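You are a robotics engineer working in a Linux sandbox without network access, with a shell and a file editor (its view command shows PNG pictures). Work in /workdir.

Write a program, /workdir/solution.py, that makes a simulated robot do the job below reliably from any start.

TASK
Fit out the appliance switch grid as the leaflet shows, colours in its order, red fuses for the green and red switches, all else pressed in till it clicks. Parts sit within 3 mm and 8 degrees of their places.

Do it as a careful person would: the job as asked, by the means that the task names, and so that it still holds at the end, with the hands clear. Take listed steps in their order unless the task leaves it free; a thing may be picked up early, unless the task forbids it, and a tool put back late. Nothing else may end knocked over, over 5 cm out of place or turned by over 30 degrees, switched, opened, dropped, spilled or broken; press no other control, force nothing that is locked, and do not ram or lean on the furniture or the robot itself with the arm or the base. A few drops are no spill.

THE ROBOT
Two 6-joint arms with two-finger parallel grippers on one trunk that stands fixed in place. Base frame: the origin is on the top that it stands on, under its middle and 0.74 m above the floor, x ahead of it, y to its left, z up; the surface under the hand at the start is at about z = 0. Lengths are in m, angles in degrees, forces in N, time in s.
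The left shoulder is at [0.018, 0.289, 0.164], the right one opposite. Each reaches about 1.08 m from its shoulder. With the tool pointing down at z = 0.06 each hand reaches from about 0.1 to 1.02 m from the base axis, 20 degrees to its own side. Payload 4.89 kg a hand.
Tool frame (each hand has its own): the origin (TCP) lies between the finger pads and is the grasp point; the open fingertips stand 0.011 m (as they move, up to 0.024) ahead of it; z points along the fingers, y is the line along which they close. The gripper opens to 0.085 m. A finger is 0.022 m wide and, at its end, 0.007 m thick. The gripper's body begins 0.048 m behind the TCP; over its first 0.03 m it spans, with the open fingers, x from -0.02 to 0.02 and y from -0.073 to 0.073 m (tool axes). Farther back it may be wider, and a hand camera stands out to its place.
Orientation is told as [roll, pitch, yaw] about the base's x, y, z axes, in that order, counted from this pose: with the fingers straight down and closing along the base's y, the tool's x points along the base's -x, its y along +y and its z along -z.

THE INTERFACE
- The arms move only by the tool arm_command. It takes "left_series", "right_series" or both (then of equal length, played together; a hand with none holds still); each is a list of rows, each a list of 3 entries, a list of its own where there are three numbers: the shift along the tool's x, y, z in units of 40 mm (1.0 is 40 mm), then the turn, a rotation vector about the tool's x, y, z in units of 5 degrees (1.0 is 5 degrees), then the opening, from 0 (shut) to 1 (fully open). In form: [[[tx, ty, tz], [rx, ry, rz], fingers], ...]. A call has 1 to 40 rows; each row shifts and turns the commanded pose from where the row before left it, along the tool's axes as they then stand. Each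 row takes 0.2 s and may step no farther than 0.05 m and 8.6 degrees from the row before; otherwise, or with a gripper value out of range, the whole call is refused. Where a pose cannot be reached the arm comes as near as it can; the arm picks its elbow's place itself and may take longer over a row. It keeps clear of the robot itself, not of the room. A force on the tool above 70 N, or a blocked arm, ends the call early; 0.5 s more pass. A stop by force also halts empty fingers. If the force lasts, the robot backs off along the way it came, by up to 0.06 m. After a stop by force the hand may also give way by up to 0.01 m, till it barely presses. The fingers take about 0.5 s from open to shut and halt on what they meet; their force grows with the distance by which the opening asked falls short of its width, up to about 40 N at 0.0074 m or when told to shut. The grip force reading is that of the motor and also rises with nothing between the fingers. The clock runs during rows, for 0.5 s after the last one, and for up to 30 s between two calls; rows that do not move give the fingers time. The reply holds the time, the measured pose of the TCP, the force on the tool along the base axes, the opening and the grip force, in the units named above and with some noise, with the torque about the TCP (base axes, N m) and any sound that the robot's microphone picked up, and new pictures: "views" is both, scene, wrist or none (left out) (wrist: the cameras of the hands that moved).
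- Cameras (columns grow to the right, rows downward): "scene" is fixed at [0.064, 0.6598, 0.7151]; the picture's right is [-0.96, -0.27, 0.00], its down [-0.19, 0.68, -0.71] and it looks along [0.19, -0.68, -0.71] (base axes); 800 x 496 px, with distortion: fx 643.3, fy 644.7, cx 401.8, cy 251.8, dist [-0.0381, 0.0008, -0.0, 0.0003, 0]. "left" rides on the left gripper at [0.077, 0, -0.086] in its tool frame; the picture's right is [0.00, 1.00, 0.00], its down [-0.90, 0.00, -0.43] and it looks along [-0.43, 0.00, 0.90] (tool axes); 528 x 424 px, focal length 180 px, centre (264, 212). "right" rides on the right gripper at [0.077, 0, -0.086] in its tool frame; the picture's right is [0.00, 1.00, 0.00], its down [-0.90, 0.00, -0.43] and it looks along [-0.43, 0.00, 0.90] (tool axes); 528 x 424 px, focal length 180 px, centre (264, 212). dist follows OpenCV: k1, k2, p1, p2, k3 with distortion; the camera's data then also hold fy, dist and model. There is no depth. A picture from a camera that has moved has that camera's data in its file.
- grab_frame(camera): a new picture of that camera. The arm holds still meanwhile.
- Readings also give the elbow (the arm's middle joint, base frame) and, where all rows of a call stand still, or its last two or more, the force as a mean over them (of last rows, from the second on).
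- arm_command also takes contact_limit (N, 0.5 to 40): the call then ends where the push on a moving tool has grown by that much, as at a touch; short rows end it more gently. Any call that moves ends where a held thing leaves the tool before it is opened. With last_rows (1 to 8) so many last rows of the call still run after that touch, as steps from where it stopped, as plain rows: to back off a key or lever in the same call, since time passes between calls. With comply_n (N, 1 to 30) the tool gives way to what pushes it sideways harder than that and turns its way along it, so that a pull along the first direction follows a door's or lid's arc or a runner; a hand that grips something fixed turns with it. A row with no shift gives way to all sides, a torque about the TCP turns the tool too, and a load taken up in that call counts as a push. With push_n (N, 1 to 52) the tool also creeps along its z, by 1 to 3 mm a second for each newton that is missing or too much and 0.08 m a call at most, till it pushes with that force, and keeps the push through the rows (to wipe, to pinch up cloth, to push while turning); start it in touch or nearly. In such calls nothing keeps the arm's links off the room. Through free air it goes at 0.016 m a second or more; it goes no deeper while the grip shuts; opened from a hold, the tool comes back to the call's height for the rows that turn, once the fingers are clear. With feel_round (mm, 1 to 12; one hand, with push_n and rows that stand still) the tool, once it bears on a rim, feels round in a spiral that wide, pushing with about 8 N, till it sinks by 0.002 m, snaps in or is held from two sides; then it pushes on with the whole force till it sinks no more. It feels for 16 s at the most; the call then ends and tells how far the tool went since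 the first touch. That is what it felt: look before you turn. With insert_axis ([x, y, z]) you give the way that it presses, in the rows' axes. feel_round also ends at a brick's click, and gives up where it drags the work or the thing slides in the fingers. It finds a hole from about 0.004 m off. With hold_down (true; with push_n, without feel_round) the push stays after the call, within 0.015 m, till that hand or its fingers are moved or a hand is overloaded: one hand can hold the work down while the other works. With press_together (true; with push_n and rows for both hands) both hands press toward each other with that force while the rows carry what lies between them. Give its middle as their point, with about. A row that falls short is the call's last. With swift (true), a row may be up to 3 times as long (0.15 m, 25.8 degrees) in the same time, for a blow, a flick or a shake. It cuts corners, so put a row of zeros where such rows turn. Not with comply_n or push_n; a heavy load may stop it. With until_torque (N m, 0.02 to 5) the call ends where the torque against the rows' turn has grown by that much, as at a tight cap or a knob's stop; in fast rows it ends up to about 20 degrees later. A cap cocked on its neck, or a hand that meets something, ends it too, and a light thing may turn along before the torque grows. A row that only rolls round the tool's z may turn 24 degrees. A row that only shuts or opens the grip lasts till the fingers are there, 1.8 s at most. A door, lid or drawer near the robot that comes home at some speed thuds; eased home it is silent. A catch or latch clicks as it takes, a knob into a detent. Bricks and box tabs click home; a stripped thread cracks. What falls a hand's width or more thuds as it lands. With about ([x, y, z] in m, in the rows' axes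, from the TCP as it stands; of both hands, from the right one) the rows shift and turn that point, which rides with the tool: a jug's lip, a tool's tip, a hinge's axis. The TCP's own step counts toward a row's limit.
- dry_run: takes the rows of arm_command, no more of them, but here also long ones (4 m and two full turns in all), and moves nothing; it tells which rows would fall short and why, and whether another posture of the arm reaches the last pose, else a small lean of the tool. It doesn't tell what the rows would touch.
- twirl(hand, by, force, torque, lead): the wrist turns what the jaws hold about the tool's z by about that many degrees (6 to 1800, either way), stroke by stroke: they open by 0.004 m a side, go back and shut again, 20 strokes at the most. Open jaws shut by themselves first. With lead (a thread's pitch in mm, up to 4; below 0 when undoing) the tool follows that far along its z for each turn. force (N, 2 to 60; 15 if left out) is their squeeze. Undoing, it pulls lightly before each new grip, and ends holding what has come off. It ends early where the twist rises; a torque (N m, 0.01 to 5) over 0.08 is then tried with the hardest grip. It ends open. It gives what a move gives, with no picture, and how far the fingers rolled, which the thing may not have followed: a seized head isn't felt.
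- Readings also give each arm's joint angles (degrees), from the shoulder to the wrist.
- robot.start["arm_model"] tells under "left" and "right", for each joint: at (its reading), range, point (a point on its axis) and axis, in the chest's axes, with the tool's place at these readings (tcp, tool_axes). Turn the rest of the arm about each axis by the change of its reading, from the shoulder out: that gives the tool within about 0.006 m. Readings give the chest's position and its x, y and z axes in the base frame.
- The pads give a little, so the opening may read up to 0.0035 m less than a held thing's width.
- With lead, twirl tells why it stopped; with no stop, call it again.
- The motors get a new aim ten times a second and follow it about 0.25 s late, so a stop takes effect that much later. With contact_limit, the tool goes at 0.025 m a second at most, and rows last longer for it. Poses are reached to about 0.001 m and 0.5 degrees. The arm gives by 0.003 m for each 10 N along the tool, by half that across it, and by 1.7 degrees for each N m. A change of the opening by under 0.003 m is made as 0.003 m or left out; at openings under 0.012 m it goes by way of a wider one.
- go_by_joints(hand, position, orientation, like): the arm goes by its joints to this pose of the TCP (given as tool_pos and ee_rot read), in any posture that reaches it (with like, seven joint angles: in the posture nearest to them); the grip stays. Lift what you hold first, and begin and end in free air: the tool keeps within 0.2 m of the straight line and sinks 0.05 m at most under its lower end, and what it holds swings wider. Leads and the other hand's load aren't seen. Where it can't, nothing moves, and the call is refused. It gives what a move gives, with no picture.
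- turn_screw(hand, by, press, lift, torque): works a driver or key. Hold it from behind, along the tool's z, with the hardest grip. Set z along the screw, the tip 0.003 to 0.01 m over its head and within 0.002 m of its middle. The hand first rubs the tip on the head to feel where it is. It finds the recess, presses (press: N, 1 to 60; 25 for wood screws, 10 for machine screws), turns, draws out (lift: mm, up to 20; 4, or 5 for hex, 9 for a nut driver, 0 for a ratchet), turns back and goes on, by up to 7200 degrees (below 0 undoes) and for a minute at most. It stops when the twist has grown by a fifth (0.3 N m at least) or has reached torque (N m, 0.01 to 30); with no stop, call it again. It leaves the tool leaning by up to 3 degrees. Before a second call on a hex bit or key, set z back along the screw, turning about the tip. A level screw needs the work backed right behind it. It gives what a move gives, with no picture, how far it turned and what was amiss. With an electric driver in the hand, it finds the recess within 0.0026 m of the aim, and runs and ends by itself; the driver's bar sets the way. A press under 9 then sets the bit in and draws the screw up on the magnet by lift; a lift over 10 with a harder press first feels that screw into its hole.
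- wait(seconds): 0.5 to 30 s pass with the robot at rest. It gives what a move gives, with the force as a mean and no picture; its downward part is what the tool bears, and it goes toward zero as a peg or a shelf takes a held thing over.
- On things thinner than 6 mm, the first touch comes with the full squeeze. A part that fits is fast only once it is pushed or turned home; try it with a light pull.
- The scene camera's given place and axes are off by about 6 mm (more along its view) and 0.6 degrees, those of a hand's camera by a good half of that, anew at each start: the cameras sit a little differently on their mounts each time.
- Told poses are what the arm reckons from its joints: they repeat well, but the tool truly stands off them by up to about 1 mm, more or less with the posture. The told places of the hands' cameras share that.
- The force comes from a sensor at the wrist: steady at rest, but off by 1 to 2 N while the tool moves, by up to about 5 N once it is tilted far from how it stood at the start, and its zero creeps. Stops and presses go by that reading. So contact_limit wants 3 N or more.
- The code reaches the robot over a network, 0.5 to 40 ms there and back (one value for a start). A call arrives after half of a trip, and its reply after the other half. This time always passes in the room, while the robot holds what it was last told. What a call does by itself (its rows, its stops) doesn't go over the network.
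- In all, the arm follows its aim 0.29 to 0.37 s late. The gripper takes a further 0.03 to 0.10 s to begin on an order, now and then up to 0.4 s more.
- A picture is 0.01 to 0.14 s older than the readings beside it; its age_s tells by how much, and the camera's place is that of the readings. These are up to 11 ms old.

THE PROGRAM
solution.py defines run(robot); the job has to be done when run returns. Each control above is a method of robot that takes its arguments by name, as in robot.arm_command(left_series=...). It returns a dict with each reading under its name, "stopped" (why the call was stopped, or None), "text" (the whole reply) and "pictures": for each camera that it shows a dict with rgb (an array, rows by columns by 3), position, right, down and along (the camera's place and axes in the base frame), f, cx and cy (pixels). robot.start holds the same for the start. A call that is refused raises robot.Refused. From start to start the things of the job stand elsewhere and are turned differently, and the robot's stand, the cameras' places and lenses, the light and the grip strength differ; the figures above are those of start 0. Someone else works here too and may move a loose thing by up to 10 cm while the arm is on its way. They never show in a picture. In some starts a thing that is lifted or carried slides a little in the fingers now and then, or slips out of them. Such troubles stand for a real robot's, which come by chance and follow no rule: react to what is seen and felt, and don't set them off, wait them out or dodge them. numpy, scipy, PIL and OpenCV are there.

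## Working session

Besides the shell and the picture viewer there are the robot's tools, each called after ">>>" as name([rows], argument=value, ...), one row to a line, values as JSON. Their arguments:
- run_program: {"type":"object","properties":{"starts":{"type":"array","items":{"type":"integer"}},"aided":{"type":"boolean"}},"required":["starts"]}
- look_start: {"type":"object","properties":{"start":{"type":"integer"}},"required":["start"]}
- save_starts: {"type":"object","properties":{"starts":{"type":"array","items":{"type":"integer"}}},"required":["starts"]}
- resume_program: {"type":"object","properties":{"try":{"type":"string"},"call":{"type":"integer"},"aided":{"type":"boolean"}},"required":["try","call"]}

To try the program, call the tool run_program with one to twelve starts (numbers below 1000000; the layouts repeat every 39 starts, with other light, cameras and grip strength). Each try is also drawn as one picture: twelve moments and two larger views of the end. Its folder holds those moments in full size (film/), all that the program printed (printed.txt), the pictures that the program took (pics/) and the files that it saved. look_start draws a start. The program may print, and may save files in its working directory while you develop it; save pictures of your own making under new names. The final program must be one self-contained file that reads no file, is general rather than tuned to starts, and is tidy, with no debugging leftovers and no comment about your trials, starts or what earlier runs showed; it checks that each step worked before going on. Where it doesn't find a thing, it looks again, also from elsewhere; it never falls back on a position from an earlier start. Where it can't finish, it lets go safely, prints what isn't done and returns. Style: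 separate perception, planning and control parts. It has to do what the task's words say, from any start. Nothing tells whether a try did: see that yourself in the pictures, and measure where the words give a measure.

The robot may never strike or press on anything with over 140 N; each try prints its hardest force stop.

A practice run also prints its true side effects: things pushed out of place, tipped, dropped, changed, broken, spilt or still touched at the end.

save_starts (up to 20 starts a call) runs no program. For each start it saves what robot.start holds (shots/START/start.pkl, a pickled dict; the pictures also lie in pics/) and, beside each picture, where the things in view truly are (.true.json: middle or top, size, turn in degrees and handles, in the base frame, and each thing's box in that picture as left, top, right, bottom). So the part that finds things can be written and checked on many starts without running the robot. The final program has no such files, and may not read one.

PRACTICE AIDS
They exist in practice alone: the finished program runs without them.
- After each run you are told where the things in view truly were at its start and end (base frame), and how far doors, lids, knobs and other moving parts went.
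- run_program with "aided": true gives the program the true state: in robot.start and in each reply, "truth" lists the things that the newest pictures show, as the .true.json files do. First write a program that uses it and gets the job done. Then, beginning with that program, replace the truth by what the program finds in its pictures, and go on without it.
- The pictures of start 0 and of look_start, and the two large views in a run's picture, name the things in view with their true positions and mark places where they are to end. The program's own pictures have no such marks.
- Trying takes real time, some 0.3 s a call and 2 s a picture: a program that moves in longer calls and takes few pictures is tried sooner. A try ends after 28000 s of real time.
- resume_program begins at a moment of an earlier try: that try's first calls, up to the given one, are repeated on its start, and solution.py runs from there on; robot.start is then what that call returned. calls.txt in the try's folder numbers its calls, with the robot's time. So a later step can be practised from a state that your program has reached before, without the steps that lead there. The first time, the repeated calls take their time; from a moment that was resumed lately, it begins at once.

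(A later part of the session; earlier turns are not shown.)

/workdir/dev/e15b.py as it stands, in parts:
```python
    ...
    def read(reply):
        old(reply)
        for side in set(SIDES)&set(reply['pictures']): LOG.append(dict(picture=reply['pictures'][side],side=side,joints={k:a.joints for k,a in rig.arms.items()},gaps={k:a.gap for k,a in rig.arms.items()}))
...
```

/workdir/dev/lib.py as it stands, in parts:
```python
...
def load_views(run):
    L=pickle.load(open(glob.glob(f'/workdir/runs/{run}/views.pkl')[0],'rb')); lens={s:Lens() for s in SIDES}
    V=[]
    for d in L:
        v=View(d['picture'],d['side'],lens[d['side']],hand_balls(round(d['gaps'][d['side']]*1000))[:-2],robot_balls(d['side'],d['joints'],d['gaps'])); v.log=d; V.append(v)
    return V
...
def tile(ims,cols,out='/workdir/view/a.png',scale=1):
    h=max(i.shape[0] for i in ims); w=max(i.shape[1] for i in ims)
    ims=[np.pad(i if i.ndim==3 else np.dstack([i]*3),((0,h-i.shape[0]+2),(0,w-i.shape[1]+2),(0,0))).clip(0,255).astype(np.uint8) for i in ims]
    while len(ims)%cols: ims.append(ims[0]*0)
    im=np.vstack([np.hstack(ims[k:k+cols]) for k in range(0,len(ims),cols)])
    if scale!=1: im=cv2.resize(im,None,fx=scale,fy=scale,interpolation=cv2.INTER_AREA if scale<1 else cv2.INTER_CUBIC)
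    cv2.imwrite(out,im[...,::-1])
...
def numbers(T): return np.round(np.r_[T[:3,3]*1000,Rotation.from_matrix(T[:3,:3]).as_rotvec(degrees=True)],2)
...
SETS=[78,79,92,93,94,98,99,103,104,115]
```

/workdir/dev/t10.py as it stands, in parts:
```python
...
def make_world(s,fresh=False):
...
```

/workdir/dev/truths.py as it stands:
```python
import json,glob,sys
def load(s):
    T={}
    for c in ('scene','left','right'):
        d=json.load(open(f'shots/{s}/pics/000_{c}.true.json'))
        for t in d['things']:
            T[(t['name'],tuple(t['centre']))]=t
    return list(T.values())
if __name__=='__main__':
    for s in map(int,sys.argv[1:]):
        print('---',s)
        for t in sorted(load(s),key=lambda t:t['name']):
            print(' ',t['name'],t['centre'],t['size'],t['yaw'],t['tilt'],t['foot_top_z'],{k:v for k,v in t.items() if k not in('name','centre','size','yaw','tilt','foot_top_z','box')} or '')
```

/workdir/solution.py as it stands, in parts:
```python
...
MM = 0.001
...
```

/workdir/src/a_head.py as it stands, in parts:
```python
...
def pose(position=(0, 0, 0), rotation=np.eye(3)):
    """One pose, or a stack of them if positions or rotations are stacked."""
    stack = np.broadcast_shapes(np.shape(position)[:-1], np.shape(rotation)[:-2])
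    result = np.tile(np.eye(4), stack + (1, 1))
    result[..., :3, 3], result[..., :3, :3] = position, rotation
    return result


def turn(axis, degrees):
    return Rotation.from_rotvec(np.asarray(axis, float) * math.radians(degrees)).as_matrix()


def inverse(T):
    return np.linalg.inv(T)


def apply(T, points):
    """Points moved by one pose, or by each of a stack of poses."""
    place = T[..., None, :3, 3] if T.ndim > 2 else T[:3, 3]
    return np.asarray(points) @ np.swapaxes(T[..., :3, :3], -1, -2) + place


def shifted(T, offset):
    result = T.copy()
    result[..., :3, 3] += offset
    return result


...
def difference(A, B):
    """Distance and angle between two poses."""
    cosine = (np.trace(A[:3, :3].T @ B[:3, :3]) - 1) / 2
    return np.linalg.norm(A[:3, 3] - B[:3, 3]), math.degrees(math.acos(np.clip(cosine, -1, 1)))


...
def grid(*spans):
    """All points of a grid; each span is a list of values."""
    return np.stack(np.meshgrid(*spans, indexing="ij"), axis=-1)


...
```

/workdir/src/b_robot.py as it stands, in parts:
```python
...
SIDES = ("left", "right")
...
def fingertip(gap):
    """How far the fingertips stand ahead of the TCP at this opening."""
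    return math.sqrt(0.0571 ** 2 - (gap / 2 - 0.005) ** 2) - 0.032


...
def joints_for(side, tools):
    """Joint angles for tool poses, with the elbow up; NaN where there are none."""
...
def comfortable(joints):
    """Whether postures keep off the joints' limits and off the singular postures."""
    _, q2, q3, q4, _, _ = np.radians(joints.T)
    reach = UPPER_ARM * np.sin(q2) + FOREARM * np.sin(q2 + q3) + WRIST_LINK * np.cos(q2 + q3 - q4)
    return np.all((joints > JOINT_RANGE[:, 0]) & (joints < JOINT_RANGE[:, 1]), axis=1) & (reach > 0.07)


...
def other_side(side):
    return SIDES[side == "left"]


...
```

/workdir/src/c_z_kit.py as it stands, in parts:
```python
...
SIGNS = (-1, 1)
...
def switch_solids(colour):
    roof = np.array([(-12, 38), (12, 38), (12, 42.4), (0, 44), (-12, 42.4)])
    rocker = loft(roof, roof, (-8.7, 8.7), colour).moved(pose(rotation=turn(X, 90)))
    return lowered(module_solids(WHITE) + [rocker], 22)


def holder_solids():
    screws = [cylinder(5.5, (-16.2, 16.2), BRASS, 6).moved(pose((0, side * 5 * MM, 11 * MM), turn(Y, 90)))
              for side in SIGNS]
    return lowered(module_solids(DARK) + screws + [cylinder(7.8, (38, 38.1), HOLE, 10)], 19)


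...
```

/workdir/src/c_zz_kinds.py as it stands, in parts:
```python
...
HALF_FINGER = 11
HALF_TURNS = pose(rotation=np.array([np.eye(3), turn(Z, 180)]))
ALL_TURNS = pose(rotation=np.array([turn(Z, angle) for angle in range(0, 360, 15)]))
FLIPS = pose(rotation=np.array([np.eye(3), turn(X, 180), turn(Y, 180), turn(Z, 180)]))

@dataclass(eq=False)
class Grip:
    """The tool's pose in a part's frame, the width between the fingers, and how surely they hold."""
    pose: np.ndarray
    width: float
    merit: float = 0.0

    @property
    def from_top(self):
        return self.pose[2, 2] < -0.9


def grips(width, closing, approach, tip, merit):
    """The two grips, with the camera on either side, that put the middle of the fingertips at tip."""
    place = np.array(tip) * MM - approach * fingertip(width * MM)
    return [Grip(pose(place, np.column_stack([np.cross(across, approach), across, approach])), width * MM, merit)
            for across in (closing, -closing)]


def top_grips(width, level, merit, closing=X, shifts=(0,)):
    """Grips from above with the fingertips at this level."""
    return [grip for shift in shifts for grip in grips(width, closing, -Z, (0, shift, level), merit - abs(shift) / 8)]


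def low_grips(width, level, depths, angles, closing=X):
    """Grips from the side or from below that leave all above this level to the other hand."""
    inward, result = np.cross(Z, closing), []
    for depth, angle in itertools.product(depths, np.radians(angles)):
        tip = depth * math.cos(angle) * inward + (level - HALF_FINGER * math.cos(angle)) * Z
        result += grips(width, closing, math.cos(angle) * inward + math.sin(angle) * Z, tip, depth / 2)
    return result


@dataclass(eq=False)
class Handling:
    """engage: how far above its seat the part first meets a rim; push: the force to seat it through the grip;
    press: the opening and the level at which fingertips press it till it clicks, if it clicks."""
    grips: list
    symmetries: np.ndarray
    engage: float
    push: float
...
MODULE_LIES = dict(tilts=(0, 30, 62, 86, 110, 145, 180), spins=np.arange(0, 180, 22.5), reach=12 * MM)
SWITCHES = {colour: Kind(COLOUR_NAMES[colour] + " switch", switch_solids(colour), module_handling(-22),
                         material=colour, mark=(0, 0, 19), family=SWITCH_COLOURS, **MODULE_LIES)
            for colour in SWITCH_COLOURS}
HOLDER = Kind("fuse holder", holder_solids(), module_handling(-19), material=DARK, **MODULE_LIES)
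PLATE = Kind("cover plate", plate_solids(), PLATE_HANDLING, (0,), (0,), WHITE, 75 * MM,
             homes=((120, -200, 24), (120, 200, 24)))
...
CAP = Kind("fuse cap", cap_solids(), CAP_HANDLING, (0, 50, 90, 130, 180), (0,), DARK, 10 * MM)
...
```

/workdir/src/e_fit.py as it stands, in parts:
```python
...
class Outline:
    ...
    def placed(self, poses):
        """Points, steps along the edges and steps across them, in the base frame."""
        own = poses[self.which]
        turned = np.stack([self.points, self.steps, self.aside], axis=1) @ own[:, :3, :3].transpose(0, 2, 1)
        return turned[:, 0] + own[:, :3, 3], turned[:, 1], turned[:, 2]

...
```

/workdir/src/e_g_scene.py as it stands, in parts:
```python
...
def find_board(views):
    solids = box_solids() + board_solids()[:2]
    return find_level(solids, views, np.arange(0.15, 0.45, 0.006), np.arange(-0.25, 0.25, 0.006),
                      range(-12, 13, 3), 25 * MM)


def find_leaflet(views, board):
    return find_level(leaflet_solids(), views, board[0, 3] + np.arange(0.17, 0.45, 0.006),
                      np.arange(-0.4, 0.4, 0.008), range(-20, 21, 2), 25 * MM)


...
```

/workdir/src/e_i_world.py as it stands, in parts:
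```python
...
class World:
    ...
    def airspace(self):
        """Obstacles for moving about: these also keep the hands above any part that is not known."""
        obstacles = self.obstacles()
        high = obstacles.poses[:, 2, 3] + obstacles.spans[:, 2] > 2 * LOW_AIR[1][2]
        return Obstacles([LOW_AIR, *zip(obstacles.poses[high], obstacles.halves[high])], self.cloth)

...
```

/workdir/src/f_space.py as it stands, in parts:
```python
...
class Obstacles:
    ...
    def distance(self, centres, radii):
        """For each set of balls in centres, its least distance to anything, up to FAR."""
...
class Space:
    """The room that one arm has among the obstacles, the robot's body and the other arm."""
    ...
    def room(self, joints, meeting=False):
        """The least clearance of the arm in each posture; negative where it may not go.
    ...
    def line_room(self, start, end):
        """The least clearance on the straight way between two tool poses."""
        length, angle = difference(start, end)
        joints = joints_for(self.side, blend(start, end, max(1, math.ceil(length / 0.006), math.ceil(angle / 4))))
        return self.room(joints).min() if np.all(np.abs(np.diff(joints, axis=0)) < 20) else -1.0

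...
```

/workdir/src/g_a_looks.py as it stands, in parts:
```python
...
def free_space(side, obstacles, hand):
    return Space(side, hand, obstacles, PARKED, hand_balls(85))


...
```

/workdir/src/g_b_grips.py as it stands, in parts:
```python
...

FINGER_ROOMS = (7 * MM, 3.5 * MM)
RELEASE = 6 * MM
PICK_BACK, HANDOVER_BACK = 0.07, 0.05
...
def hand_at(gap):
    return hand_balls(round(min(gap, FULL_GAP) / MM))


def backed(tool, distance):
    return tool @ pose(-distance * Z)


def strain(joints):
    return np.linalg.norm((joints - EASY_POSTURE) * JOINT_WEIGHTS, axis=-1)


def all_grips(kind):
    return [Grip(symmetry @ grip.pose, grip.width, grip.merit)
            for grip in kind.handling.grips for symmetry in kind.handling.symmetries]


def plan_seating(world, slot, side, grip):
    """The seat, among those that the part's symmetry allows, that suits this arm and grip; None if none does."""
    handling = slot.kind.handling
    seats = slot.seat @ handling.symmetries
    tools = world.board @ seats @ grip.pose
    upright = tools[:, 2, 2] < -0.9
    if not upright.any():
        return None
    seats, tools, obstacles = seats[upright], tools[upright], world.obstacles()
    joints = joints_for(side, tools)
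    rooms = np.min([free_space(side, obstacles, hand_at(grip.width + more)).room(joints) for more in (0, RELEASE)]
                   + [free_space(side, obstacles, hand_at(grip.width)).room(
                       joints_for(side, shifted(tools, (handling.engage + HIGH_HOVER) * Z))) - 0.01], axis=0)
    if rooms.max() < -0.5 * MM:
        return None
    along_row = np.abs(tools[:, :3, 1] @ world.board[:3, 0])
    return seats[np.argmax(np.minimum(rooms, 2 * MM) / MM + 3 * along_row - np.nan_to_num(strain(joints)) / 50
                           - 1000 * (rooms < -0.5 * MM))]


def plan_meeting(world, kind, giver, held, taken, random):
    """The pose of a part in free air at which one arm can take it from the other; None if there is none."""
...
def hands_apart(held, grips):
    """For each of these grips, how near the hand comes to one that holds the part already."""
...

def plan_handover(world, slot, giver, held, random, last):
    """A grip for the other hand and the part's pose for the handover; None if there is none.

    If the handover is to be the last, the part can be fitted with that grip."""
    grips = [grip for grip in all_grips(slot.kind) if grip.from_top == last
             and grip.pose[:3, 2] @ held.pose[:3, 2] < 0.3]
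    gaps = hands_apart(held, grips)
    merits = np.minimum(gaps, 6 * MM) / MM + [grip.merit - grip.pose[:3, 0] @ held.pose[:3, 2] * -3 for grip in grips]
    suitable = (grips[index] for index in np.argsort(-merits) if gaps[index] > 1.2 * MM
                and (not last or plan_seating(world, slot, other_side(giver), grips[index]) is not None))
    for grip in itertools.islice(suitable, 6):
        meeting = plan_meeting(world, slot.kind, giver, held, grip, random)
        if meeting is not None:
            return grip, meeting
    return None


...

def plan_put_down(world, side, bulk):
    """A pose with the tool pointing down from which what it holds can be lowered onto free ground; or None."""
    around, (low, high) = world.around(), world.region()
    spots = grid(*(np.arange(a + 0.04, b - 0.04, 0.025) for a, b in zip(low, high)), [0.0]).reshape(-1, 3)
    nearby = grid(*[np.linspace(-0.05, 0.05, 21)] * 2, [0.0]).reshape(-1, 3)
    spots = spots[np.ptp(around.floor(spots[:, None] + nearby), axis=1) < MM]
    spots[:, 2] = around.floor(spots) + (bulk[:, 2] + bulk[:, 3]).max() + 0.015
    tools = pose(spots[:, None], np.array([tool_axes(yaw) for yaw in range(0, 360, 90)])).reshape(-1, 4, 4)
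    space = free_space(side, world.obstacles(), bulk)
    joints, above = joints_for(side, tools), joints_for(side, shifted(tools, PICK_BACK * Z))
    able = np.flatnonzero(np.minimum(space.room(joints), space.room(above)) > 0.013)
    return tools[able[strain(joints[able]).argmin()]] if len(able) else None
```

View /workdir/view/a.png

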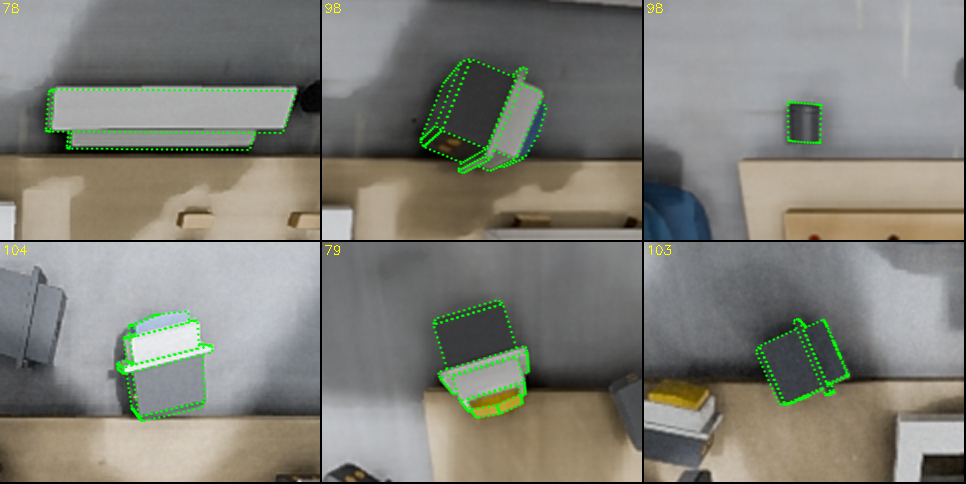

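View /workdir/start0/pics/000_scene.png

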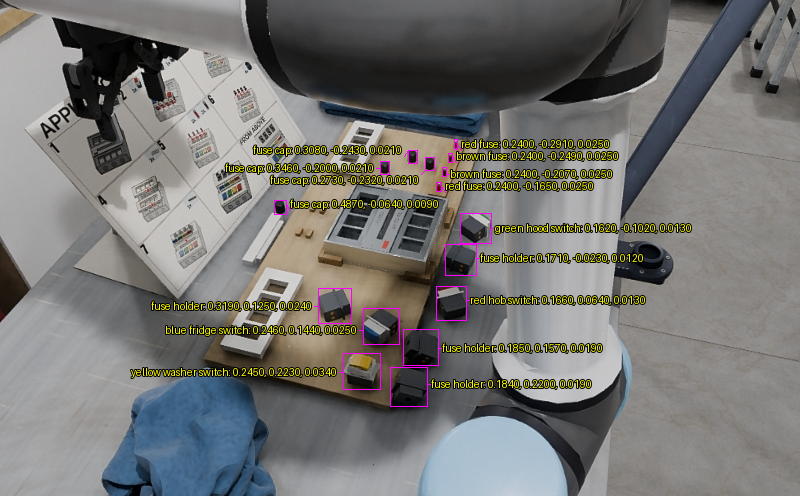

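```bash
cd /workdir && python - <<'E'
import re
p='src/c_zz_kinds.py'; s=open(p).read()
a=s.index('@dataclass(eq=False)\nclass Grip'); b=s.index('@dataclass(eq=False)\nclass Kind')
new='''@dataclass(eq=False)
class Grip:
    """The tool's pose in a part's frame, the width between the fingers, and how well the grip serves."""
    pose: np.ndarray
    width: float
    merit: float = 0.0


def grips(width, closing, approach, tips, merits):
    """The grips, with the camera on either side, that put the middle of the fingertips at these places."""
    places = np.array(tips) * MM - approach * fingertip(width * MM)
    axes = [np.column_stack([np.cross(across, approach), across, approach]) for across in (closing, -closing)]
    return [Grip(T, width * MM, merit) for own in axes for T, merit in zip(pose(places, own), merits)]


def top_grips(width, level, merit=34, closing=X, shifts=(0,)):
    """Grips from above with the fingertips at this level."""
    return grips(width, closing, -Z, [(0, shift, level) for shift in shifts], merit - np.abs(shifts) / 8)


def patch(*spans):
    """Points spread over a block, given by ranges; a single number is a width about zero."""
    ranges = [span if np.ndim(span) else (-span / 2, span / 2) for span in spans]
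    return grid(*(np.linspace(a, b, 1 + math.ceil(abs(b - a) / 1.5)) for a, b in ranges)).reshape(-1, 3)


def under_fingers(points, tips, approach, sideways, margin):
    """For each place of the fingertips, which points lie between the fingers, grown by a margin."""
    return ((points @ approach < (tips @ approach)[:, None] + margin)
            & (np.abs(points @ sideways - (tips @ sideways)[:, None]) < HALF_FINGER + margin))


def face_grips(width, closing, face, spare=None, rib=None):
    """All fair ways to pinch two faces that lie this far apart, given by the points midway between them.

    spare: points that a grip has to leave free for a handover; rib: points that stand out of the faces."""
    result, middle, full = [], face.mean(axis=0), min(len(face), 160)
    for angle in range(0, 360, 15):
        approach = turn(closing, angle) @ np.roll(closing, 1)
        sideways = np.cross(closing, approach)
        deep, wide = (np.ptp(face @ axis) / 2 for axis in (approach, sideways))
        shifts = np.arange(0, wide + 7, 3)
        steps = grid(np.arange(2 - deep, min(deep + 5, 30 - deep), 2.5), np.union1d(shifts, -shifts)).reshape(-1, 2)
        tips = middle + steps @ [approach, sideways]
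        covered = functools.partial(under_fingers, tips=tips, approach=approach, sideways=sideways)
        firm, safe = (np.minimum(covered(face, margin=margin).sum(axis=1) / full, 1) for margin in (-1.5, -3.5))
        merits = 5 * np.sqrt(firm) + 3 * np.sqrt(safe) - np.linalg.norm(tips, axis=1) / 12
        if spare is not None:
            merits += 14 * ~covered(spare, margin=1.5).any(axis=1)
        fair = firm > 0.2 if rib is None else (firm > 0.2) & ~covered(rib, margin=1.5).any(axis=1)
        result += grips(width, closing, approach, tips[fair], merits[fair])
    return result


@dataclass(eq=False)
class Handling:
    """fitting: the grips by which the part goes in; lifting: further grips that will get it off the table;
    engage: how far above its seat the part first meets a rim; push: the force to seat it through the grip;
    press: the opening and the level at which fingertips press it till it clicks, if it clicks."""
    fitting: list
    lifting: list
    symmetries: np.ndarray
    engage: float
    push: float
    press: tuple = None


def module_handling(foot):
    body, flange, head, above = (np.add(span, foot) for span in ((3, 24), (24, 26.8), (26.8, 38), (24, 60)))
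    lifting = (face_grips(32, X, patch(0, 23.2, body), patch(0, 26, above), patch(0, 26, flange))
               + face_grips(23.2, Y, patch(32, 0, body), patch(44, 0, above), patch(40, 0, flange))
               + face_grips(30, X, patch(0, 21.6, head), rib=patch(0, 26, flange))
               + face_grips(21.6, Y, patch(30, 0, head), rib=patch(40, 0, flange)))
    fitting = top_grips(30, foot + 28.7) + top_grips(21.6, foot + 28.7, 24, Y)
    return Handling(fitting, lifting, HALF_TURNS, 24 * MM, 45, (31.5 * MM, (foot + 26.8) * MM))


SWITCH_HANDLING, HOLDER_HANDLING = module_handling(-22), module_handling(-19)
PLATE_HANDLING = Handling(top_grips(58.2, -2.5, shifts=(0, 20, -20, 40, -40)),
                          face_grips(58.2, X, patch(0, 146, 10)) + face_grips(10, Z, patch((16, 29), 146, 0)),
                          FLIPS, 11 * MM, 12, (38 * MM, 5 * MM))
FUSE_HANDLING = Handling(top_grips(6.3, 4), face_grips(6.3, X, patch(0, 0, 24.8), patch(0, 22, (3, 35))),
                         np.vstack([ALL_TURNS, ALL_TURNS @ FLIPS[1]]), 11 * MM, 5)
CAP_HANDLING = Handling(top_grips(15.8, -2) + top_grips(15.8, 1.4, 30),
                        face_grips(15.8, X, patch(0, 0, 17.4), patch(0, 26, (0.5, 35)))
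                        + face_grips(17.4, Z, patch(11, 11, 0)),
                        ALL_TURNS, 14 * MM, 28, (0.0, 8.7 * MM))
STRIP_HANDLING = Handling(top_grips(14, 5, shifts=(0, 10, -10, 20, -20, 30, -30)),
                          face_grips(14, X, patch(0, 112, (-5, 13)), patch(0, 14, 60))
                          + face_grips(26, Z, patch(7, 90, 0), patch(60, 14, 0))
                          + [grip for side in SIGNS for grip in face_grips(
                              18, Z, patch(14, (side * 45, side * 56), (4, 4)), patch(60, 14, 0), patch(7, 90, 0))],
                          HALF_TURNS[:1], 8 * MM, 28, (0.0, 13 * MM))


'''
s=s[:a]+new+s[b:]
s=s.replace("switch_solids(colour), module_handling(-22),","switch_solids(colour), SWITCH_HANDLING,").replace("holder_solids(), module_handling(-19),","holder_solids(), HOLDER_HANDLING,")
open(p,'w').write(s)

p='src/g_b_grips.py'; s=open(p).read()
a=s.index('def all_grips'); b=s.index('def plan_seating')
s=s[:a]+'''def grips_all_round(grips, symmetries):
    """The poses, widths and merits of these grips on each of the part's like sides."""
    poses = symmetries[:, None] @ np.array([grip.pose for grip in grips])
    widths, merits = np.tile([(grip.width, grip.merit) for grip in grips], (len(symmetries), 1)).T
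    return poses.reshape(-1, 4, 4), widths, merits


'''+s[b:]
a=s.index('def plan_handover'); b=s.index('def plan_put_down')
s=s[:a]+'''def plan_handover(world, slot, giver, held, random):
    """A grip by which the other hand can fit the part, and the part's pose for the handover; or None."""
    handling = slot.kind.handling
    grips = [grip for grip in map(Grip, *grips_all_round(handling.fitting, handling.symmetries))
             if grip.pose[:3, 2] @ held.pose[:3, 2] < 0.4]
    gaps = hands_apart(held, grips)
    camera_away = np.array([grip.pose[:3, 0] @ held.pose[:3, 2] for grip in grips])
    merits = np.minimum(gaps, 6 * MM) / MM + [grip.merit for grip in grips] + 3 * camera_away
    suitable = (grips[index] for index in np.argsort(-merits) if gaps[index] > 1.2 * MM
                and plan_seating(world, slot, other_side(giver), grips[index]) is not None)
    for grip in itertools.islice(suitable, 4):
        meeting = plan_meeting(world, slot.kind, giver, held, grip, random)
        if meeting is not None:
            return grip, meeting
    return None


@dataclass(eq=False)
class Pick:
    """reach: the tool's pose in the part's frame before the fingers shut and turn the part square to them."""
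    part: Part
    side: str
    grip: Grip
    reach: np.ndarray
    opening: float
    merit: float


def pick_rooms(obstacles, side, tools, width, opening):
    """The clearance of an arm at each of these tool poses, with the fingers open and shut."""
    hand = np.vstack([hand_at(opening), hand_at(width)])
    rooms = obstacles.distance(apply(tools, hand[:, :3]), hand[:, 3])
    free, space = rooms > -3 * MM, free_space(side, obstacles, hand_at(opening))
    for way, spare in ((tools, 0), (backed(tools, PICK_BACK), 0.008), (shifted(tools, PICK_BACK * Z), 0.008)):
        rooms[free] = np.minimum(rooms[free], space.room(joints_for(side, way[free])) - spare)
    return rooms


def pick_options(world, part, least_room):
    """The ways to take hold of a part, from the best on."""
    handling, obstacles = part.kind.handling, world.obstacles(part)
    poses, widths, merits = grips_all_round(handling.fitting + handling.lifting, handling.symmetries)
    leans = np.array([pose(0.015 * Z, turn(X, lean)) @ pose(-0.015 * Z) for lean in LEANS])
    downward = np.flatnonzero((part.pose @ poses)[:, 2, 2] < -0.45)
    tools = part.pose @ poses[downward, None] @ leans
    hopes = np.full((len(SIDES), len(FINGER_ROOMS), *tools.shape[:2]), -np.inf)
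    for hope, side in zip(hopes, SIDES):
        joints = joints_for(side, tools)
        able = (comfortable(joints) & (tools[..., 2, 2].ravel() < -0.6)).reshape(tools.shape[:2])
        costs = strain(joints).reshape(able.shape) / 25 + np.abs(LEANS) / 2.5 + 15 * tools[..., 2, 2]
        for failed in (tool for failed_side, tool in part.failed_grips if failed_side == side):
            costs += 8 * ((tools[..., :3, :3] * failed[:3, :3]).sum(axis=(2, 3)) > 2.85)
        hope[:, able] = (merits[downward, None] - costs)[able] + 3 * np.log(FINGER_ROOMS / MM)[:, None]
    order = np.argsort(-hopes, axis=None)[:np.isfinite(hopes).sum()]
    waiting = []
    for batch in np.array_split(order, 1 + len(order) // 600):
        arms, rooms, rows, columns = np.unravel_index(batch, hopes.shape)
        own = downward[rows]
        openings = widths[own] + 2 * FINGER_ROOMS[rooms] + np.abs(LEANS)[columns] * 0.5 * MM
        settings = np.column_stack([arms, widths[own], openings])
        for arm, width, opening in np.unique(settings, axis=0):
            alike, side = np.flatnonzero((settings == (arm, width, opening)).all(axis=1)), SIDES[int(arm)]
            clearances = pick_rooms(obstacles, side, tools[rows[alike], columns[alike]], width, opening)
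            waiting += [Pick(part, side, Grip(poses[own[k]], width), poses[own[k]] @ leans[columns[k]], opening,
                             hopes.flat[batch[k]] + crowding(room)) for k, room in zip(alike, clearances)
                        if room > least_room]
        waiting.sort(key=lambda pick: pick.merit)
        while waiting and waiting[-1].merit >= hopes.flat[batch[-1]]:
            yield waiting.pop()
    yield from reversed(waiting)


def crowding(room):
    """What it costs a pick to have so little room."""
    return min(room / MM - 5, 0) + 3 * min(room / MM - 1.5, 0)


def plan_pick(world, part, slot, random, least_room):
    """The best pick that leads to the slot, or else one that at least gets the part out into the open; or None."""
    obstacles, roundabout, dead_ends = world.obstacles(part), None, []
    for pick in itertools.islice(pick_options(world, part, least_room), 200):
        tool, grip = part.pose @ pick.reach, pick.grip
        if any(side == pick.side and difference(T, grip.pose) < (4 * MM, 0) and difference(T, grip.pose)[1] < 10
               for side, T in dead_ends):
            continue
        space = free_space(pick.side, obstacles, hand_at(pick.opening))
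        if space.line_room(backed(tool, PICK_BACK), tool) < least_room:
            continue
        if (plan_seating(world, slot, pick.side, grip) is not None
                or plan_handover(world, slot, pick.side, grip, random) is not None):
            return pick
        pick.merit -= 14
        roundabout = roundabout or pick
        dead_ends.append((pick.side, grip.pose))
        if len(dead_ends) == 10:
            break
    return roundabout


'''+s[b:]
s=s.replace("FINGER_ROOMS = (7 * MM, 3.5 * MM)","FINGER_ROOMS = np.array([7, 3.5, 1.5]) * MM\nLEANS = np.array([0, 12, -12, 24, -24])")
open(p,'w').write(s)
E
cat > dev/t20.py <<'E'
from t10 import *
def sim(s,verbose=False):
    W,V,order=make_world(s); rnd=np.random.default_rng(0); out=[]; T0=time.time()
    for slot in W.slots:
        parts=[p for p in W.loose if p.kind is slot.kind]
        if not parts: out.append('-'); slot.done=True; continue
        part=parts[0]; t=time.time()
        r=plan_pick(W,part,slot,rnd,0.5*MM)
        if r is None: out.append('NOPICK:'+slot.kind.name); W.loose.remove(part); slot.done=True; continue
        side,grip=r.side,r.grip; tool=part.pose@r.reach; room=pick_rooms(W.obstacles(part),side,tool[None],grip.width,r.opening)[0]; W.loose.remove(part); txt=f'{side[0]}{room*1000:.0f}'
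        tilt=np.degrees(np.arccos(-tool[2,2])); lean=difference(r.reach,grip.pose)[1]
        txt+=f'm{r.merit:.0f}'+(f't{tilt:.0f}' if tilt>8 else '')+(f'L{lean:.0f}' if lean>1 else '')
        if plan_seating(W,slot,side,grip) is None:
            h=plan_handover(W,slot,side,grip,rnd)
            txt+=('X' if plan_put_down(W,side,np.vstack([placed(inverse(grip.pose),part.kind.balls),hand_at(grip.width)])) is not None else 'XX') if h is None else f'>{hands_apart(grip,[h[0]])[0]*1000:.0f}'
        dt=time.time()-t
        if r.merit<44 or dt>3 or 'X' in txt or verbose: out.append(f'{slot.kind.name.split()[-1][:3]}:{txt}({dt:.0f}s)')
        slot.done=True
    print(s,' '.join(out),f'{time.time()-T0:.0f}s',flush=True)
if __name__=='__main__':
    for s in sys.argv[1:]: sim(int(s))
E
cd dev && time python -c "
from lib import *
for n in 'SWITCH HOLDER PLATE FUSE CAP STRIP'.split(): h=globals()[n+'_HANDLING']; print(n,len(h.lifting),sum(g.merit>14 for g in h.lifting))" && (timeout 550 python t20.py 78 92 94 103 & timeout 550 python t20.py 79 93 98 104 115; wait)
```

```text
SWITCH 2974 2574
HOLDER 2976 2576
PLATE 10816 0
FUSE 2376 218
CAP 3952 68
STRIP 10966 7332
78 swi:r5m37>7(1s) swi:l5m36>7(1s) swi:r5m38>7(1s) hol:r6m37t13>7(1s) hol:l7m38>7(1s) hol:r7m37t20>7(1s) hol:r6m39>7(1s) str:l2m27>31(2s) 17s
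79 swi:r1m27t11>7(3s) swi:r7m38>7(1s) swi:r6m36t11>7(1s) swi:r5m37t19>7(1s) hol:l6m38>7(1s) - - cap:l1m39t13L12(1s) NOPICK:name strip 26s
92 swi:r4m34>7(1s) hol:l4m34t20>7(1s) hol:l6m39>7(1s) hol:l6m36>7(1s) hol:l7m39>7(1s) 16s
93 swi:r5m36>7(1s) swi:l5m39t21>7(1s) swi:r6m38>7(1s) swi:r5m39>7(1s) hol:l4m33t47>7(1s) hol:r7m38>7(1s) hol:l7m38>7(1s) hol:r7m39>7(1s) cap:r6m35>2(1s) 16s
94 swi:l7m39>7(1s) swi:r7m38>7(1s) hol:r6m38>7(1s) hol:r6m38>7(1s) cap:l11m22X(12s) cap:r3m11X(10s) 35s
98 swi:l7m33t11L12>7(1s) swi:r6m36>7(1s) swi:r5m38>7(1s) swi:r5m39>7(1s) hol:r6m38>7(1s) hol:r6m38>7(1s) hol:l6m32t12L12>7(1s) hol:l6m39>7(1s) cap:l3m9X(9s) 26s
103 swi:r4m34>7(2s) swi:r7m38>7(1s) swi:r6m38>7(1s) swi:l2m36>7(1s) hol:r5m38>7(1s) hol:r7m38>7(1s) hol:r6m32t12L12>7(1s) hol:r7m38>7(1s) cap:l4m33>2(1s) cap:l1m40t13L12(2s) 18s
104 swi:r5m35t12>7(0s) swi:l5m36t12>7(1s) swi:r7m38>7(1s) hol:r7m38>7(1s) hol:r7m39>7(1s) hol:l5m39t19>7(1s) cap:l10m22X(11s) cap:r1m39t15L12(2s) str:r2m31>7(1s) 27s
115 swi:l6m39>7(1s) swi:l6m38>7(1s) hol:l7m38>7(1s) hol:r7m38>7(1s) hol:l6m39>7(1s) cap:r11m23X(11s) str:r5m35>8(1s) 25s
real	0m1.047s
user	0m0.835s
sys	0m0.120s
```

```bash
cd /workdir/dev && cat > t23.py <<'E'
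from t10 import *
W,V,order=make_world(94); rnd=np.random.default_rng(0)
slot=[s for s in W.slots if s.kind is CAP][0]
for s in W.slots[:14]: s.done=True
W.loose=[p for p in W.loose if p.kind is CAP]
for part in W.loose:
    r=plan_pick(W,part,slot,rnd,0.5*MM); print('tilt',np.degrees(np.arccos(part.pose[2,2])).round(),r.side,round(r.merit),numbers(r.grip.pose),r.grip.pose[:3,2].round(2))
    if plan_seating(W,slot,r.side,r.grip) is None:
        h=CAP_HANDLING; G=list(map(Grip,*grips_all_round(h.fitting,h.symmetries))); gaps=hands_apart(r.grip,G); print(np.round(np.sort(gaps)[::-1][:30]*1000,1))
        g=G[gaps.argmax()]; held=r.grip; giver=r.side; taker=other_side(giver); count=30000
        poses = pose(rnd.uniform(*MEETING_ZONE, (count, 3)), Rotation.random(count, rnd).as_matrix())
        ways = [(giver, held.pose), (taker, g.pose), (giver, backed(held.pose, HANDOVER_BACK)),(taker, backed(g.pose, HANDOVER_BACK))]
        joints = np.array([joints_for(side, poses @ grip) for side, grip in ways]); able = np.flatnonzero(np.all([comfortable(p) for p in joints], axis=0)); print('able',len(able))
        costs = strain(joints[0]) + strain(joints[1]) + 300 * poses[:, 2, 3]; ob=W.airspace(); giving,taking=hand_at(held.width+12*MM),hand_at(g.width+14*MM)
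        for i in able[np.argsort(costs[able])[[0,1,2,10,30,60,100,150]]]:
            a,b,c,d=joints[:,i]; S=Space(giver,giving,ob,b,taking),Space(taker,taking,ob,a,giving)
            print(round(costs[i]),poses[i,:3,3].round(2),poses[i,:3,2].round(2),np.round([S[0].room(a,True)[0]*1e3,S[0].room(c)[0]*1e3,S[1].room(b,True)[0]*1e3,S[1].room(d)[0]*1e3]),a.round(),b.round())
E
python t23.py
```

```text
tilt 179.0 left 22 [  0.    -0.   -26.73  -0.    -0.   -15.  ] [-0.  0.  1.]
[3.3 3.3 3.3 3.3 3.3 3.3 3.3 3.3 3.3 3.3 3.3 3.3 3.2 3.2 3.2 3.2 3.2 3.2 3.2 3.2 3.2 3.2 3.2 3.2 3.2 3.2 3.2 3.2 3.2 3.2]
able 9142
181 [0.38 0.11 0.14] [-0.09 -0.22  0.97] [-311. -250. -311. -228.] [ 18.  77.  89. -13.  77. -18.] [ 44.  14. 105. 132.  85. -46.]
182 [0.36 0.21 0.15] [-0.15 -0.39  0.91] [-174. -219.   28.   28.] [ -4.  69. 106.   6.  68.   6.] [ 50.  20. 102. 146.  82. -38.]
183 [0.32 0.19 0.15] [-0.12 -0.37  0.92] [-180. -226.  -48.   19.] [ -1.  71. 111.   9.  69.  60.] [ 52.  17. 106. 144.  83.  22.]
188 [0.28 0.17 0.17] [-0.27 -0.32  0.91] [-153. -198.   -8.   28.] [  5.  65. 113.  13.  70.   4.] [ 59.  12. 110. 147.  94. -25.]
190 [0.3  0.17 0.16] [-0.48 -0.23  0.85] [-146. -189. -141.  -90.] [  9.  63. 101.  12.  73.  57.] [ 63.  16. 110. 153. 109.  30.]
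193 [0.35 0.13 0.15] [-0.14 -0.01  0.99] [-412. -336. -412. -364.] [23. 74. 90. -8. 86. 91.] [ 52.  18.  96. 119.  96.  76.]
196 [ 0.36 -0.17  0.19] [-0.01 -0.64 -0.76] [  28.   28.  -92. -130.] [ 39.  13. 113. 153.  59.  65.] [-11.  58. 119.   6.  51. -57.]
198 [0.28 0.13 0.15] [-0.48 -0.03  0.88] [-259. -286. -259. -260.] [ 21.  66.  94.   7.  79. -81.] [ 66.  15. 107. 136. 115. -90.]
tilt 87.0 right 11 [  20.53   -0.     -0.   -127.28    0.    127.28] [-1.  0.  0.]
[-2.9 -2.9 -2.9 -2.9 -3.  -3.  -3.  -3.  -4.8 -4.8 -4.8 -4.8 -4.8 -4.8 -4.8 -4.8 -5.1 -5.1 -5.1 -5.1 -5.9 -5.9 -5.9 -5.9 -6.1 -6.1 -6.1 -6.1 -6.1 -6.1]
able 10616
137 [0.37 0.08 0.16] [0.66 0.72 0.21] [28. 24.  4.  4.] [ 34.   9. 112. 127.  65. -15.] [  2.  22. 108.  59.  42. 126.]
138 [0.39 0.03 0.16] [0.6  0.8  0.06] [ 28.  24. -29. -33.] [ 42.  10. 106. 121.  96. -11.] [  5.  29. 103.  49.  32.  89.]
139 [0.38 0.02 0.15] [0.83 0.54 0.13] [ 28.  24. -64. -99.] [ 43.   8. 111. 125.  96.  10.] [13. 35. 90. 46. 45. 92.]
143 [0.35 0.04 0.18] [0.63 0.76 0.19] [28. 24. 28. 21.] [ 29.   5. 113. 116.  59. -25.] [  5.  18. 111.  57.  36. 134.]
147 [0.27 0.12 0.15] [0.84 0.5  0.21] [28. 24. 28.  9.] [ 47.   6. 120. 143.  72.  17.] [  5.  18. 114.  57.  56. 121.]
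151 [0.39 0.07 0.2 ] [0.71 0.62 0.35] [28. 24.  1. -7.] [ 47.   8. 109. 137. 101.   6.] [  6.  20.  98.  57.  47. 102.]
153 [0.42 0.16 0.16] [0.44 0.89 0.16] [28. 24. 14. 12.] [ 37.  27.  84. 106.  63. -30.] [-14.  20. 112.  56.  41. 126.]
156 [0.3  0.02 0.16] [0.66 0.63 0.41] [28. 24. 28. 28.] [ 64.   6. 122. 141. 125.  22.] [ 13.  10. 117.  77.  41.  94.]
tilt 1.0 left 45 [  0.     0.    26.43 178.46  23.49   0.  ] [ 0.  0. -1.]
tilt 3.0 right 53 [  0.     0.    23.03 178.46 -23.49   0.  ] [ 0.  0. -1.]
```

```bash
cd /workdir && cat dev/e13.py dev/e14.py | head -60; cd dev; python - <<'E'
from lib import *
for s in SETS:
    try: V=load_views(glob.glob(f'/workdir/runs/01[56]_start{s}')[-1].split('/')[-1])
    except Exception as e: print(s,e); continue
    B,q=find_board(V[:10]); L,ql=find_leaflet(V[:10],B); print(s,round(q,2),round(ql,2),end='; ')
E
grep -h -o "heard[^.]*\." ../runs/01[234]*/printed.txt | sort | uniq -c | head
```

```text
def frame(z,x):
    z=unit(np.array(z,float)); x=unit(np.array(x,float)); return np.stack([x,np.cross(z,x),z],1)
def run(robot):
    L=Hand(robot,'left'); R=Hand(robot,'right')
    L.line(shifted(L.T,Z*0.08)); R.line(shifted(R.T,Z*0.08))
    H=np.array([0.3,0,0.22])
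    # module style: same closing axis
    a=unit(np.array([0,-1,-1.])); b=unit(np.array([0,1,-1.]))
    RA=frame(a,b); RB=frame(b,a)
    for gA,gB,name in ((0.032,0.040,'module'),(0.016,0.024,'cap')):
        L.opening=gA/0.085; R.opening=gB/0.085
        TA=pose(H-a*(tip(gA)-0.008),RA)   # finger centre line through H
        print(ik(TA,'left').round())
        TB=lambda d:pose(H-b*(0.011+d+tip(gB)),RB)
        print(ik(TB(0),'right').round())
        if name=='module':
            L.go(TA); R.go(TB(0.08))
        else: L.line(TA)
        for d in (0.04,0.03,0.02,0.012,0.007,0.003):
            R.line(TB(d)); print(name,d,np.round(difference(R.T,TB(d)),4),R.F,extra(R.r))
        robot.grab_frame(camera='left'); robot.grab_frame(camera='right'); robot.grab_frame(camera='scene')
        R.line(TB(0.08))
    # strip style: strip along x
    gA,gB=0.026,0.024
    L.opening=gA/0.085; R.opening=gB/0.085
    for off in (0.06,0.045,0.035):
        TA=pose(H+X*off/2-a*(tip(gA)-0.005),frame(a,X)); TB=lambda d:pose(H-X*off/2-b*(0.002+d+tip(gB)),frame(b,-X))
        print(ik(TA,'left').round(),ik(TB(0),'right').round())
        if off==0.06:
            R.line(shifted(R.T,-b*0.1)); L.go(TA); R.go(TB(0.15))
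        else: L.line(TA)
        for d in (0.08,0.06,0.04,0.02,0.01,0.0):
            R.line(TB(d),contact_limit=10); print('strip',off,d,np.round(difference(R.T,TB(d)),4),R.F,extra(R.r))
        robot.grab_frame(camera='left'); robot.grab_frame(camera='right'); robot.grab_frame(camera='scene')
        R.line(TB(0.1))
import pickle
LOG=[]
class View:
    def __init__(s,p,side,rig):
        LOG.append(dict(picture=p,side=side,joints={k:a.joints for k,a in rig.arms.items()},gaps={k:a.gap for k,a in rig.arms.items()}))
def run(robot):
    rig=Rig(robot); rnd=np.random.default_rng(0)
    obst=Obstacles([(pose((0.6,0,0.135)),(0.33,0.9,0.135))])
    def go(side,q,picture=False):
        a=rig.arms[side]; o=rig.arms[other_side(side)]
        sp=Space(side,hand_balls(85),obst,o.joints,hand_balls(85))
        r=sp.route(a.joints,q,rnd); print(side,np.round(q),len(r)); a.follow(r,picture)
    try:
        for a in rig.arms.values(): a.move(shifted(a.aim,Z*(0.38-a.aim[2,3])))
        go('right',PARKED)
        for side in SIDES:
            m=MIRROR[side]
            for p,yaw,pitch in (((0.45,0.52,0.32),0,0),((0.33,0.32,0.32),0,0),((0.5,0.22,0.32),0,0),((0.33,0.08,0.32),0,0),((0.36,0.0,0.32),0,-22)):
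                go(side,joints_for(side,pose(p*m,tool_axes(yaw*m[1],pitch)))[0],True)
            go(side,PARKED)
    finally:
        pickle.dump(LOG,open('views.pkl','wb'))
78 0.76 0.74; 79 0.56 0.63; 92 0.6 0.66; 93 0.48 0.53; 94 0.58 0.62; 98 0.68 0.7; 99 0.52 0.64; 103 0.69 0.68; 104 0.71 0.77; 115 0.73 0.76; 
```

```bash
cd /workdir && ls runs; grep -rh -i "snap\|heard" runs/*/printed.txt | cut -c1-260 | head -12; grep -rh "push_n" runs/*/calls.txt | cut -c1-250 | head -5
```

```text
002_start1
004_start0
005_start1
006_start1
007_start1
008_start1
009_start14
010_start14
011_start4
012_start4
013_start14
014_start40
014_start41
014_start42
014_start43
014_start44
014_start45
014_start46
014_start47
014_start48
014_start49
014_start50
014_start51
015_start103
015_start104
015_start106
015_start115
015_start78
015_start79
015_start81
015_start92
015_start93
015_start94
015_start98
015_start99
016_start81
d [242.1 -31.8  76.1] [-0.2, -0.2, 90.0] [-2.4 -4.1 18. ] [-0.02, 0.13, 0.02] 0.0299 46.3 ['heard: snap']
push [243.1  53.7  74.5] [-0.2, -0.3, 90.5] [-9.5 -9.8 45.6] [-0.37, 0.42, 0.02] 0.0299 46.6 ['heard: snap']
feel [242.4  -4.3  77.1] [0.0, -0.1, 89.5] [ 1.6  0.7 -0.9] [0.08, 0.16, -0.01] 0.0299 46.5 ['the right tool went since the first touch: [-0.0026, 0.0021, -0.0274]', 'heard: snap', 'stopped in row 10 (right hand): it sank and bears again, or is held from two s
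push [338.5  24.2  74.7] [0.1, -0.1, 90.0] [-9.5 -8.9 42.7] [-0.17, 0.13, 0.04] 0.03 48.5 ['heard: snap']
push [338.6  -3.5  75. ] [0.0, -0.2, 90.0] [-10.6  -8.8  43.2] [-0.3, 0.12, 0.02] 0.03 48.6 ['heard: snap']
d [338.1  24.3  93.5] [0.0, 0.0, 90.1] [-0.8 -2.8 12.7] [-0.04, 0.23, 0.04] 0.0156 49.0 ['heard: snap']
d [338.9  -2.7  91.9] [0.0, 0.2, 89.8] [-5.9 -3.1 23.6] [-0.28, 0.14, -0.06] 0.0156 48.6 ['heard: snap']
push [361.2  10.9  84.5] [-0.2, 0.0, 90.0] [-5.2 -5.7 27.9] [-0.14, 0.25, 0.08] 0.0 39.0 ['heard: snap']
```

```bash
cd /workdir && cut -c1-420 runs/009_start14/printed.txt | grep -v "^ \|^\[" | head -30;  head -c 600 runs/009_start14/calls.txt; ls runs/009_start14 runs/010_start14; sed -n 1,200p dev/e11.py | cut -c1-200 | grep -n "push_n\|feel" 
```

```text
pic left (0.24, 0.01, 0.052) 0 15
pic left (0.29, 0.01, 0.052) 0 15
pic left (0.34, 0.01, 0.052) 0 15
pic left (0.29, 0.01, 0.052) -60 45
pic left (0.29, 0.01, 0.052) 60 45
pic left (0.29, 0.01, 0.052) 0 55
pic left (0.42, 0.01, 0.03) 0 35
pic left (0.42, 0.01, 0.03) -50 35
pic left (0.41, 0.21, 0.029) 0 20
pic right (0.42, 0.01, 0.03) 90 35
stopped stopped in row 6 (right hand): the force on the tool passed its limit at 70 N (the readings are from after the stop); the commanded pose is now the measured one
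pic right (0.42, 0.01, 0.03) 130 35
stopped stopped in row 6 (right hand): the force on the tool passed its limit at 103 N (the readings are from after the stop); the commanded pose is now the measured one
pic right (0.42, 0.01, 0.03) 170 35
MISSED 0.0033876003862903154 2.3293506416252816 [ 67.  26.  86. 122. 113.  64.]  112.3, 61.8]
right_elbow: [0.127, -0.2511, 0.5478]
right hand out of reach, approached as far as the arm can: row 11 (row 11: the arm would meet the other arm; short by 0.004 m and 2.0 degrees)
right joints allow a turn about the tool's z of: [0.0, -230.0]
chest position: [0.0001, 0.0001, 0.1639]
chest axes: [[1.0, 0.0, 0.0], [0.0, 1.0, 0.0], [0.0, 0.0, 1.0]]
stops so far: 2, the hardest at 103 N
pic right (0.245, 0.227, 0.04) 0 40
pic right (0.245, 0.227, 0.04) 45 40
MISSED 0.039509751245954634 44.68498140505025 [ 60.  23.  93. 138.  78. -27.] 140.0, 97.8, 16.9]
right_elbow: [0.1289, -0.263, 0.553]
right hand out of reach, approached as far as the arm can: row 1 (row 1: the arm would meet the other arm; short by 0.003 m and 3.0 degrees)
right joints allow a turn about the tool's z of: [30.0, 0.0]
chest position: [0.0001, 0.0001, 0.1639]
chest axes: [[1.0, 0.0, 0.0], [0.0, 1.0, 0.0], [0.0, 0.0, 1.0]]
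stops so far: 2, the hardest at 103 N
1 3.5 s arm_command
2 6.6 s arm_command
3 9.2 s arm_command
4 13.3 s arm_command
5 17.6 s arm_command
6 26.3 s arm_command
7 28.4 s arm_command
8 32.4 s arm_command
9 41.1 s arm_command
10 44.8 s arm_command
11 50.5 s arm_command
12 56.2 s arm_command
13 57.0 s arm_command
14 62.1 s arm_command
15 63.8 s arm_command
16 65.1 s arm_command
17 66.2 s arm_command
18 67.8 s arm_command
19 69.1 s arm_command
20 70.2 s arm_command
21 71.8 s arm_command
22 73.1 s arm_command
23 76.8 s arm_command
24 78.5 s arm_command
25 79.8 s arm_command
26 87.2 s arm_command
27 88.9 s arm_command
28 90.2 s arm_commruns/009_start14:
calls.txt
film
film.png
pics
printed.txt
solution.py

runs/010_start14:
calls.txt
film
film.png
pics
printed.txt
solution.py
11:        still(R,10,push_n=45); st(R,'push')
```

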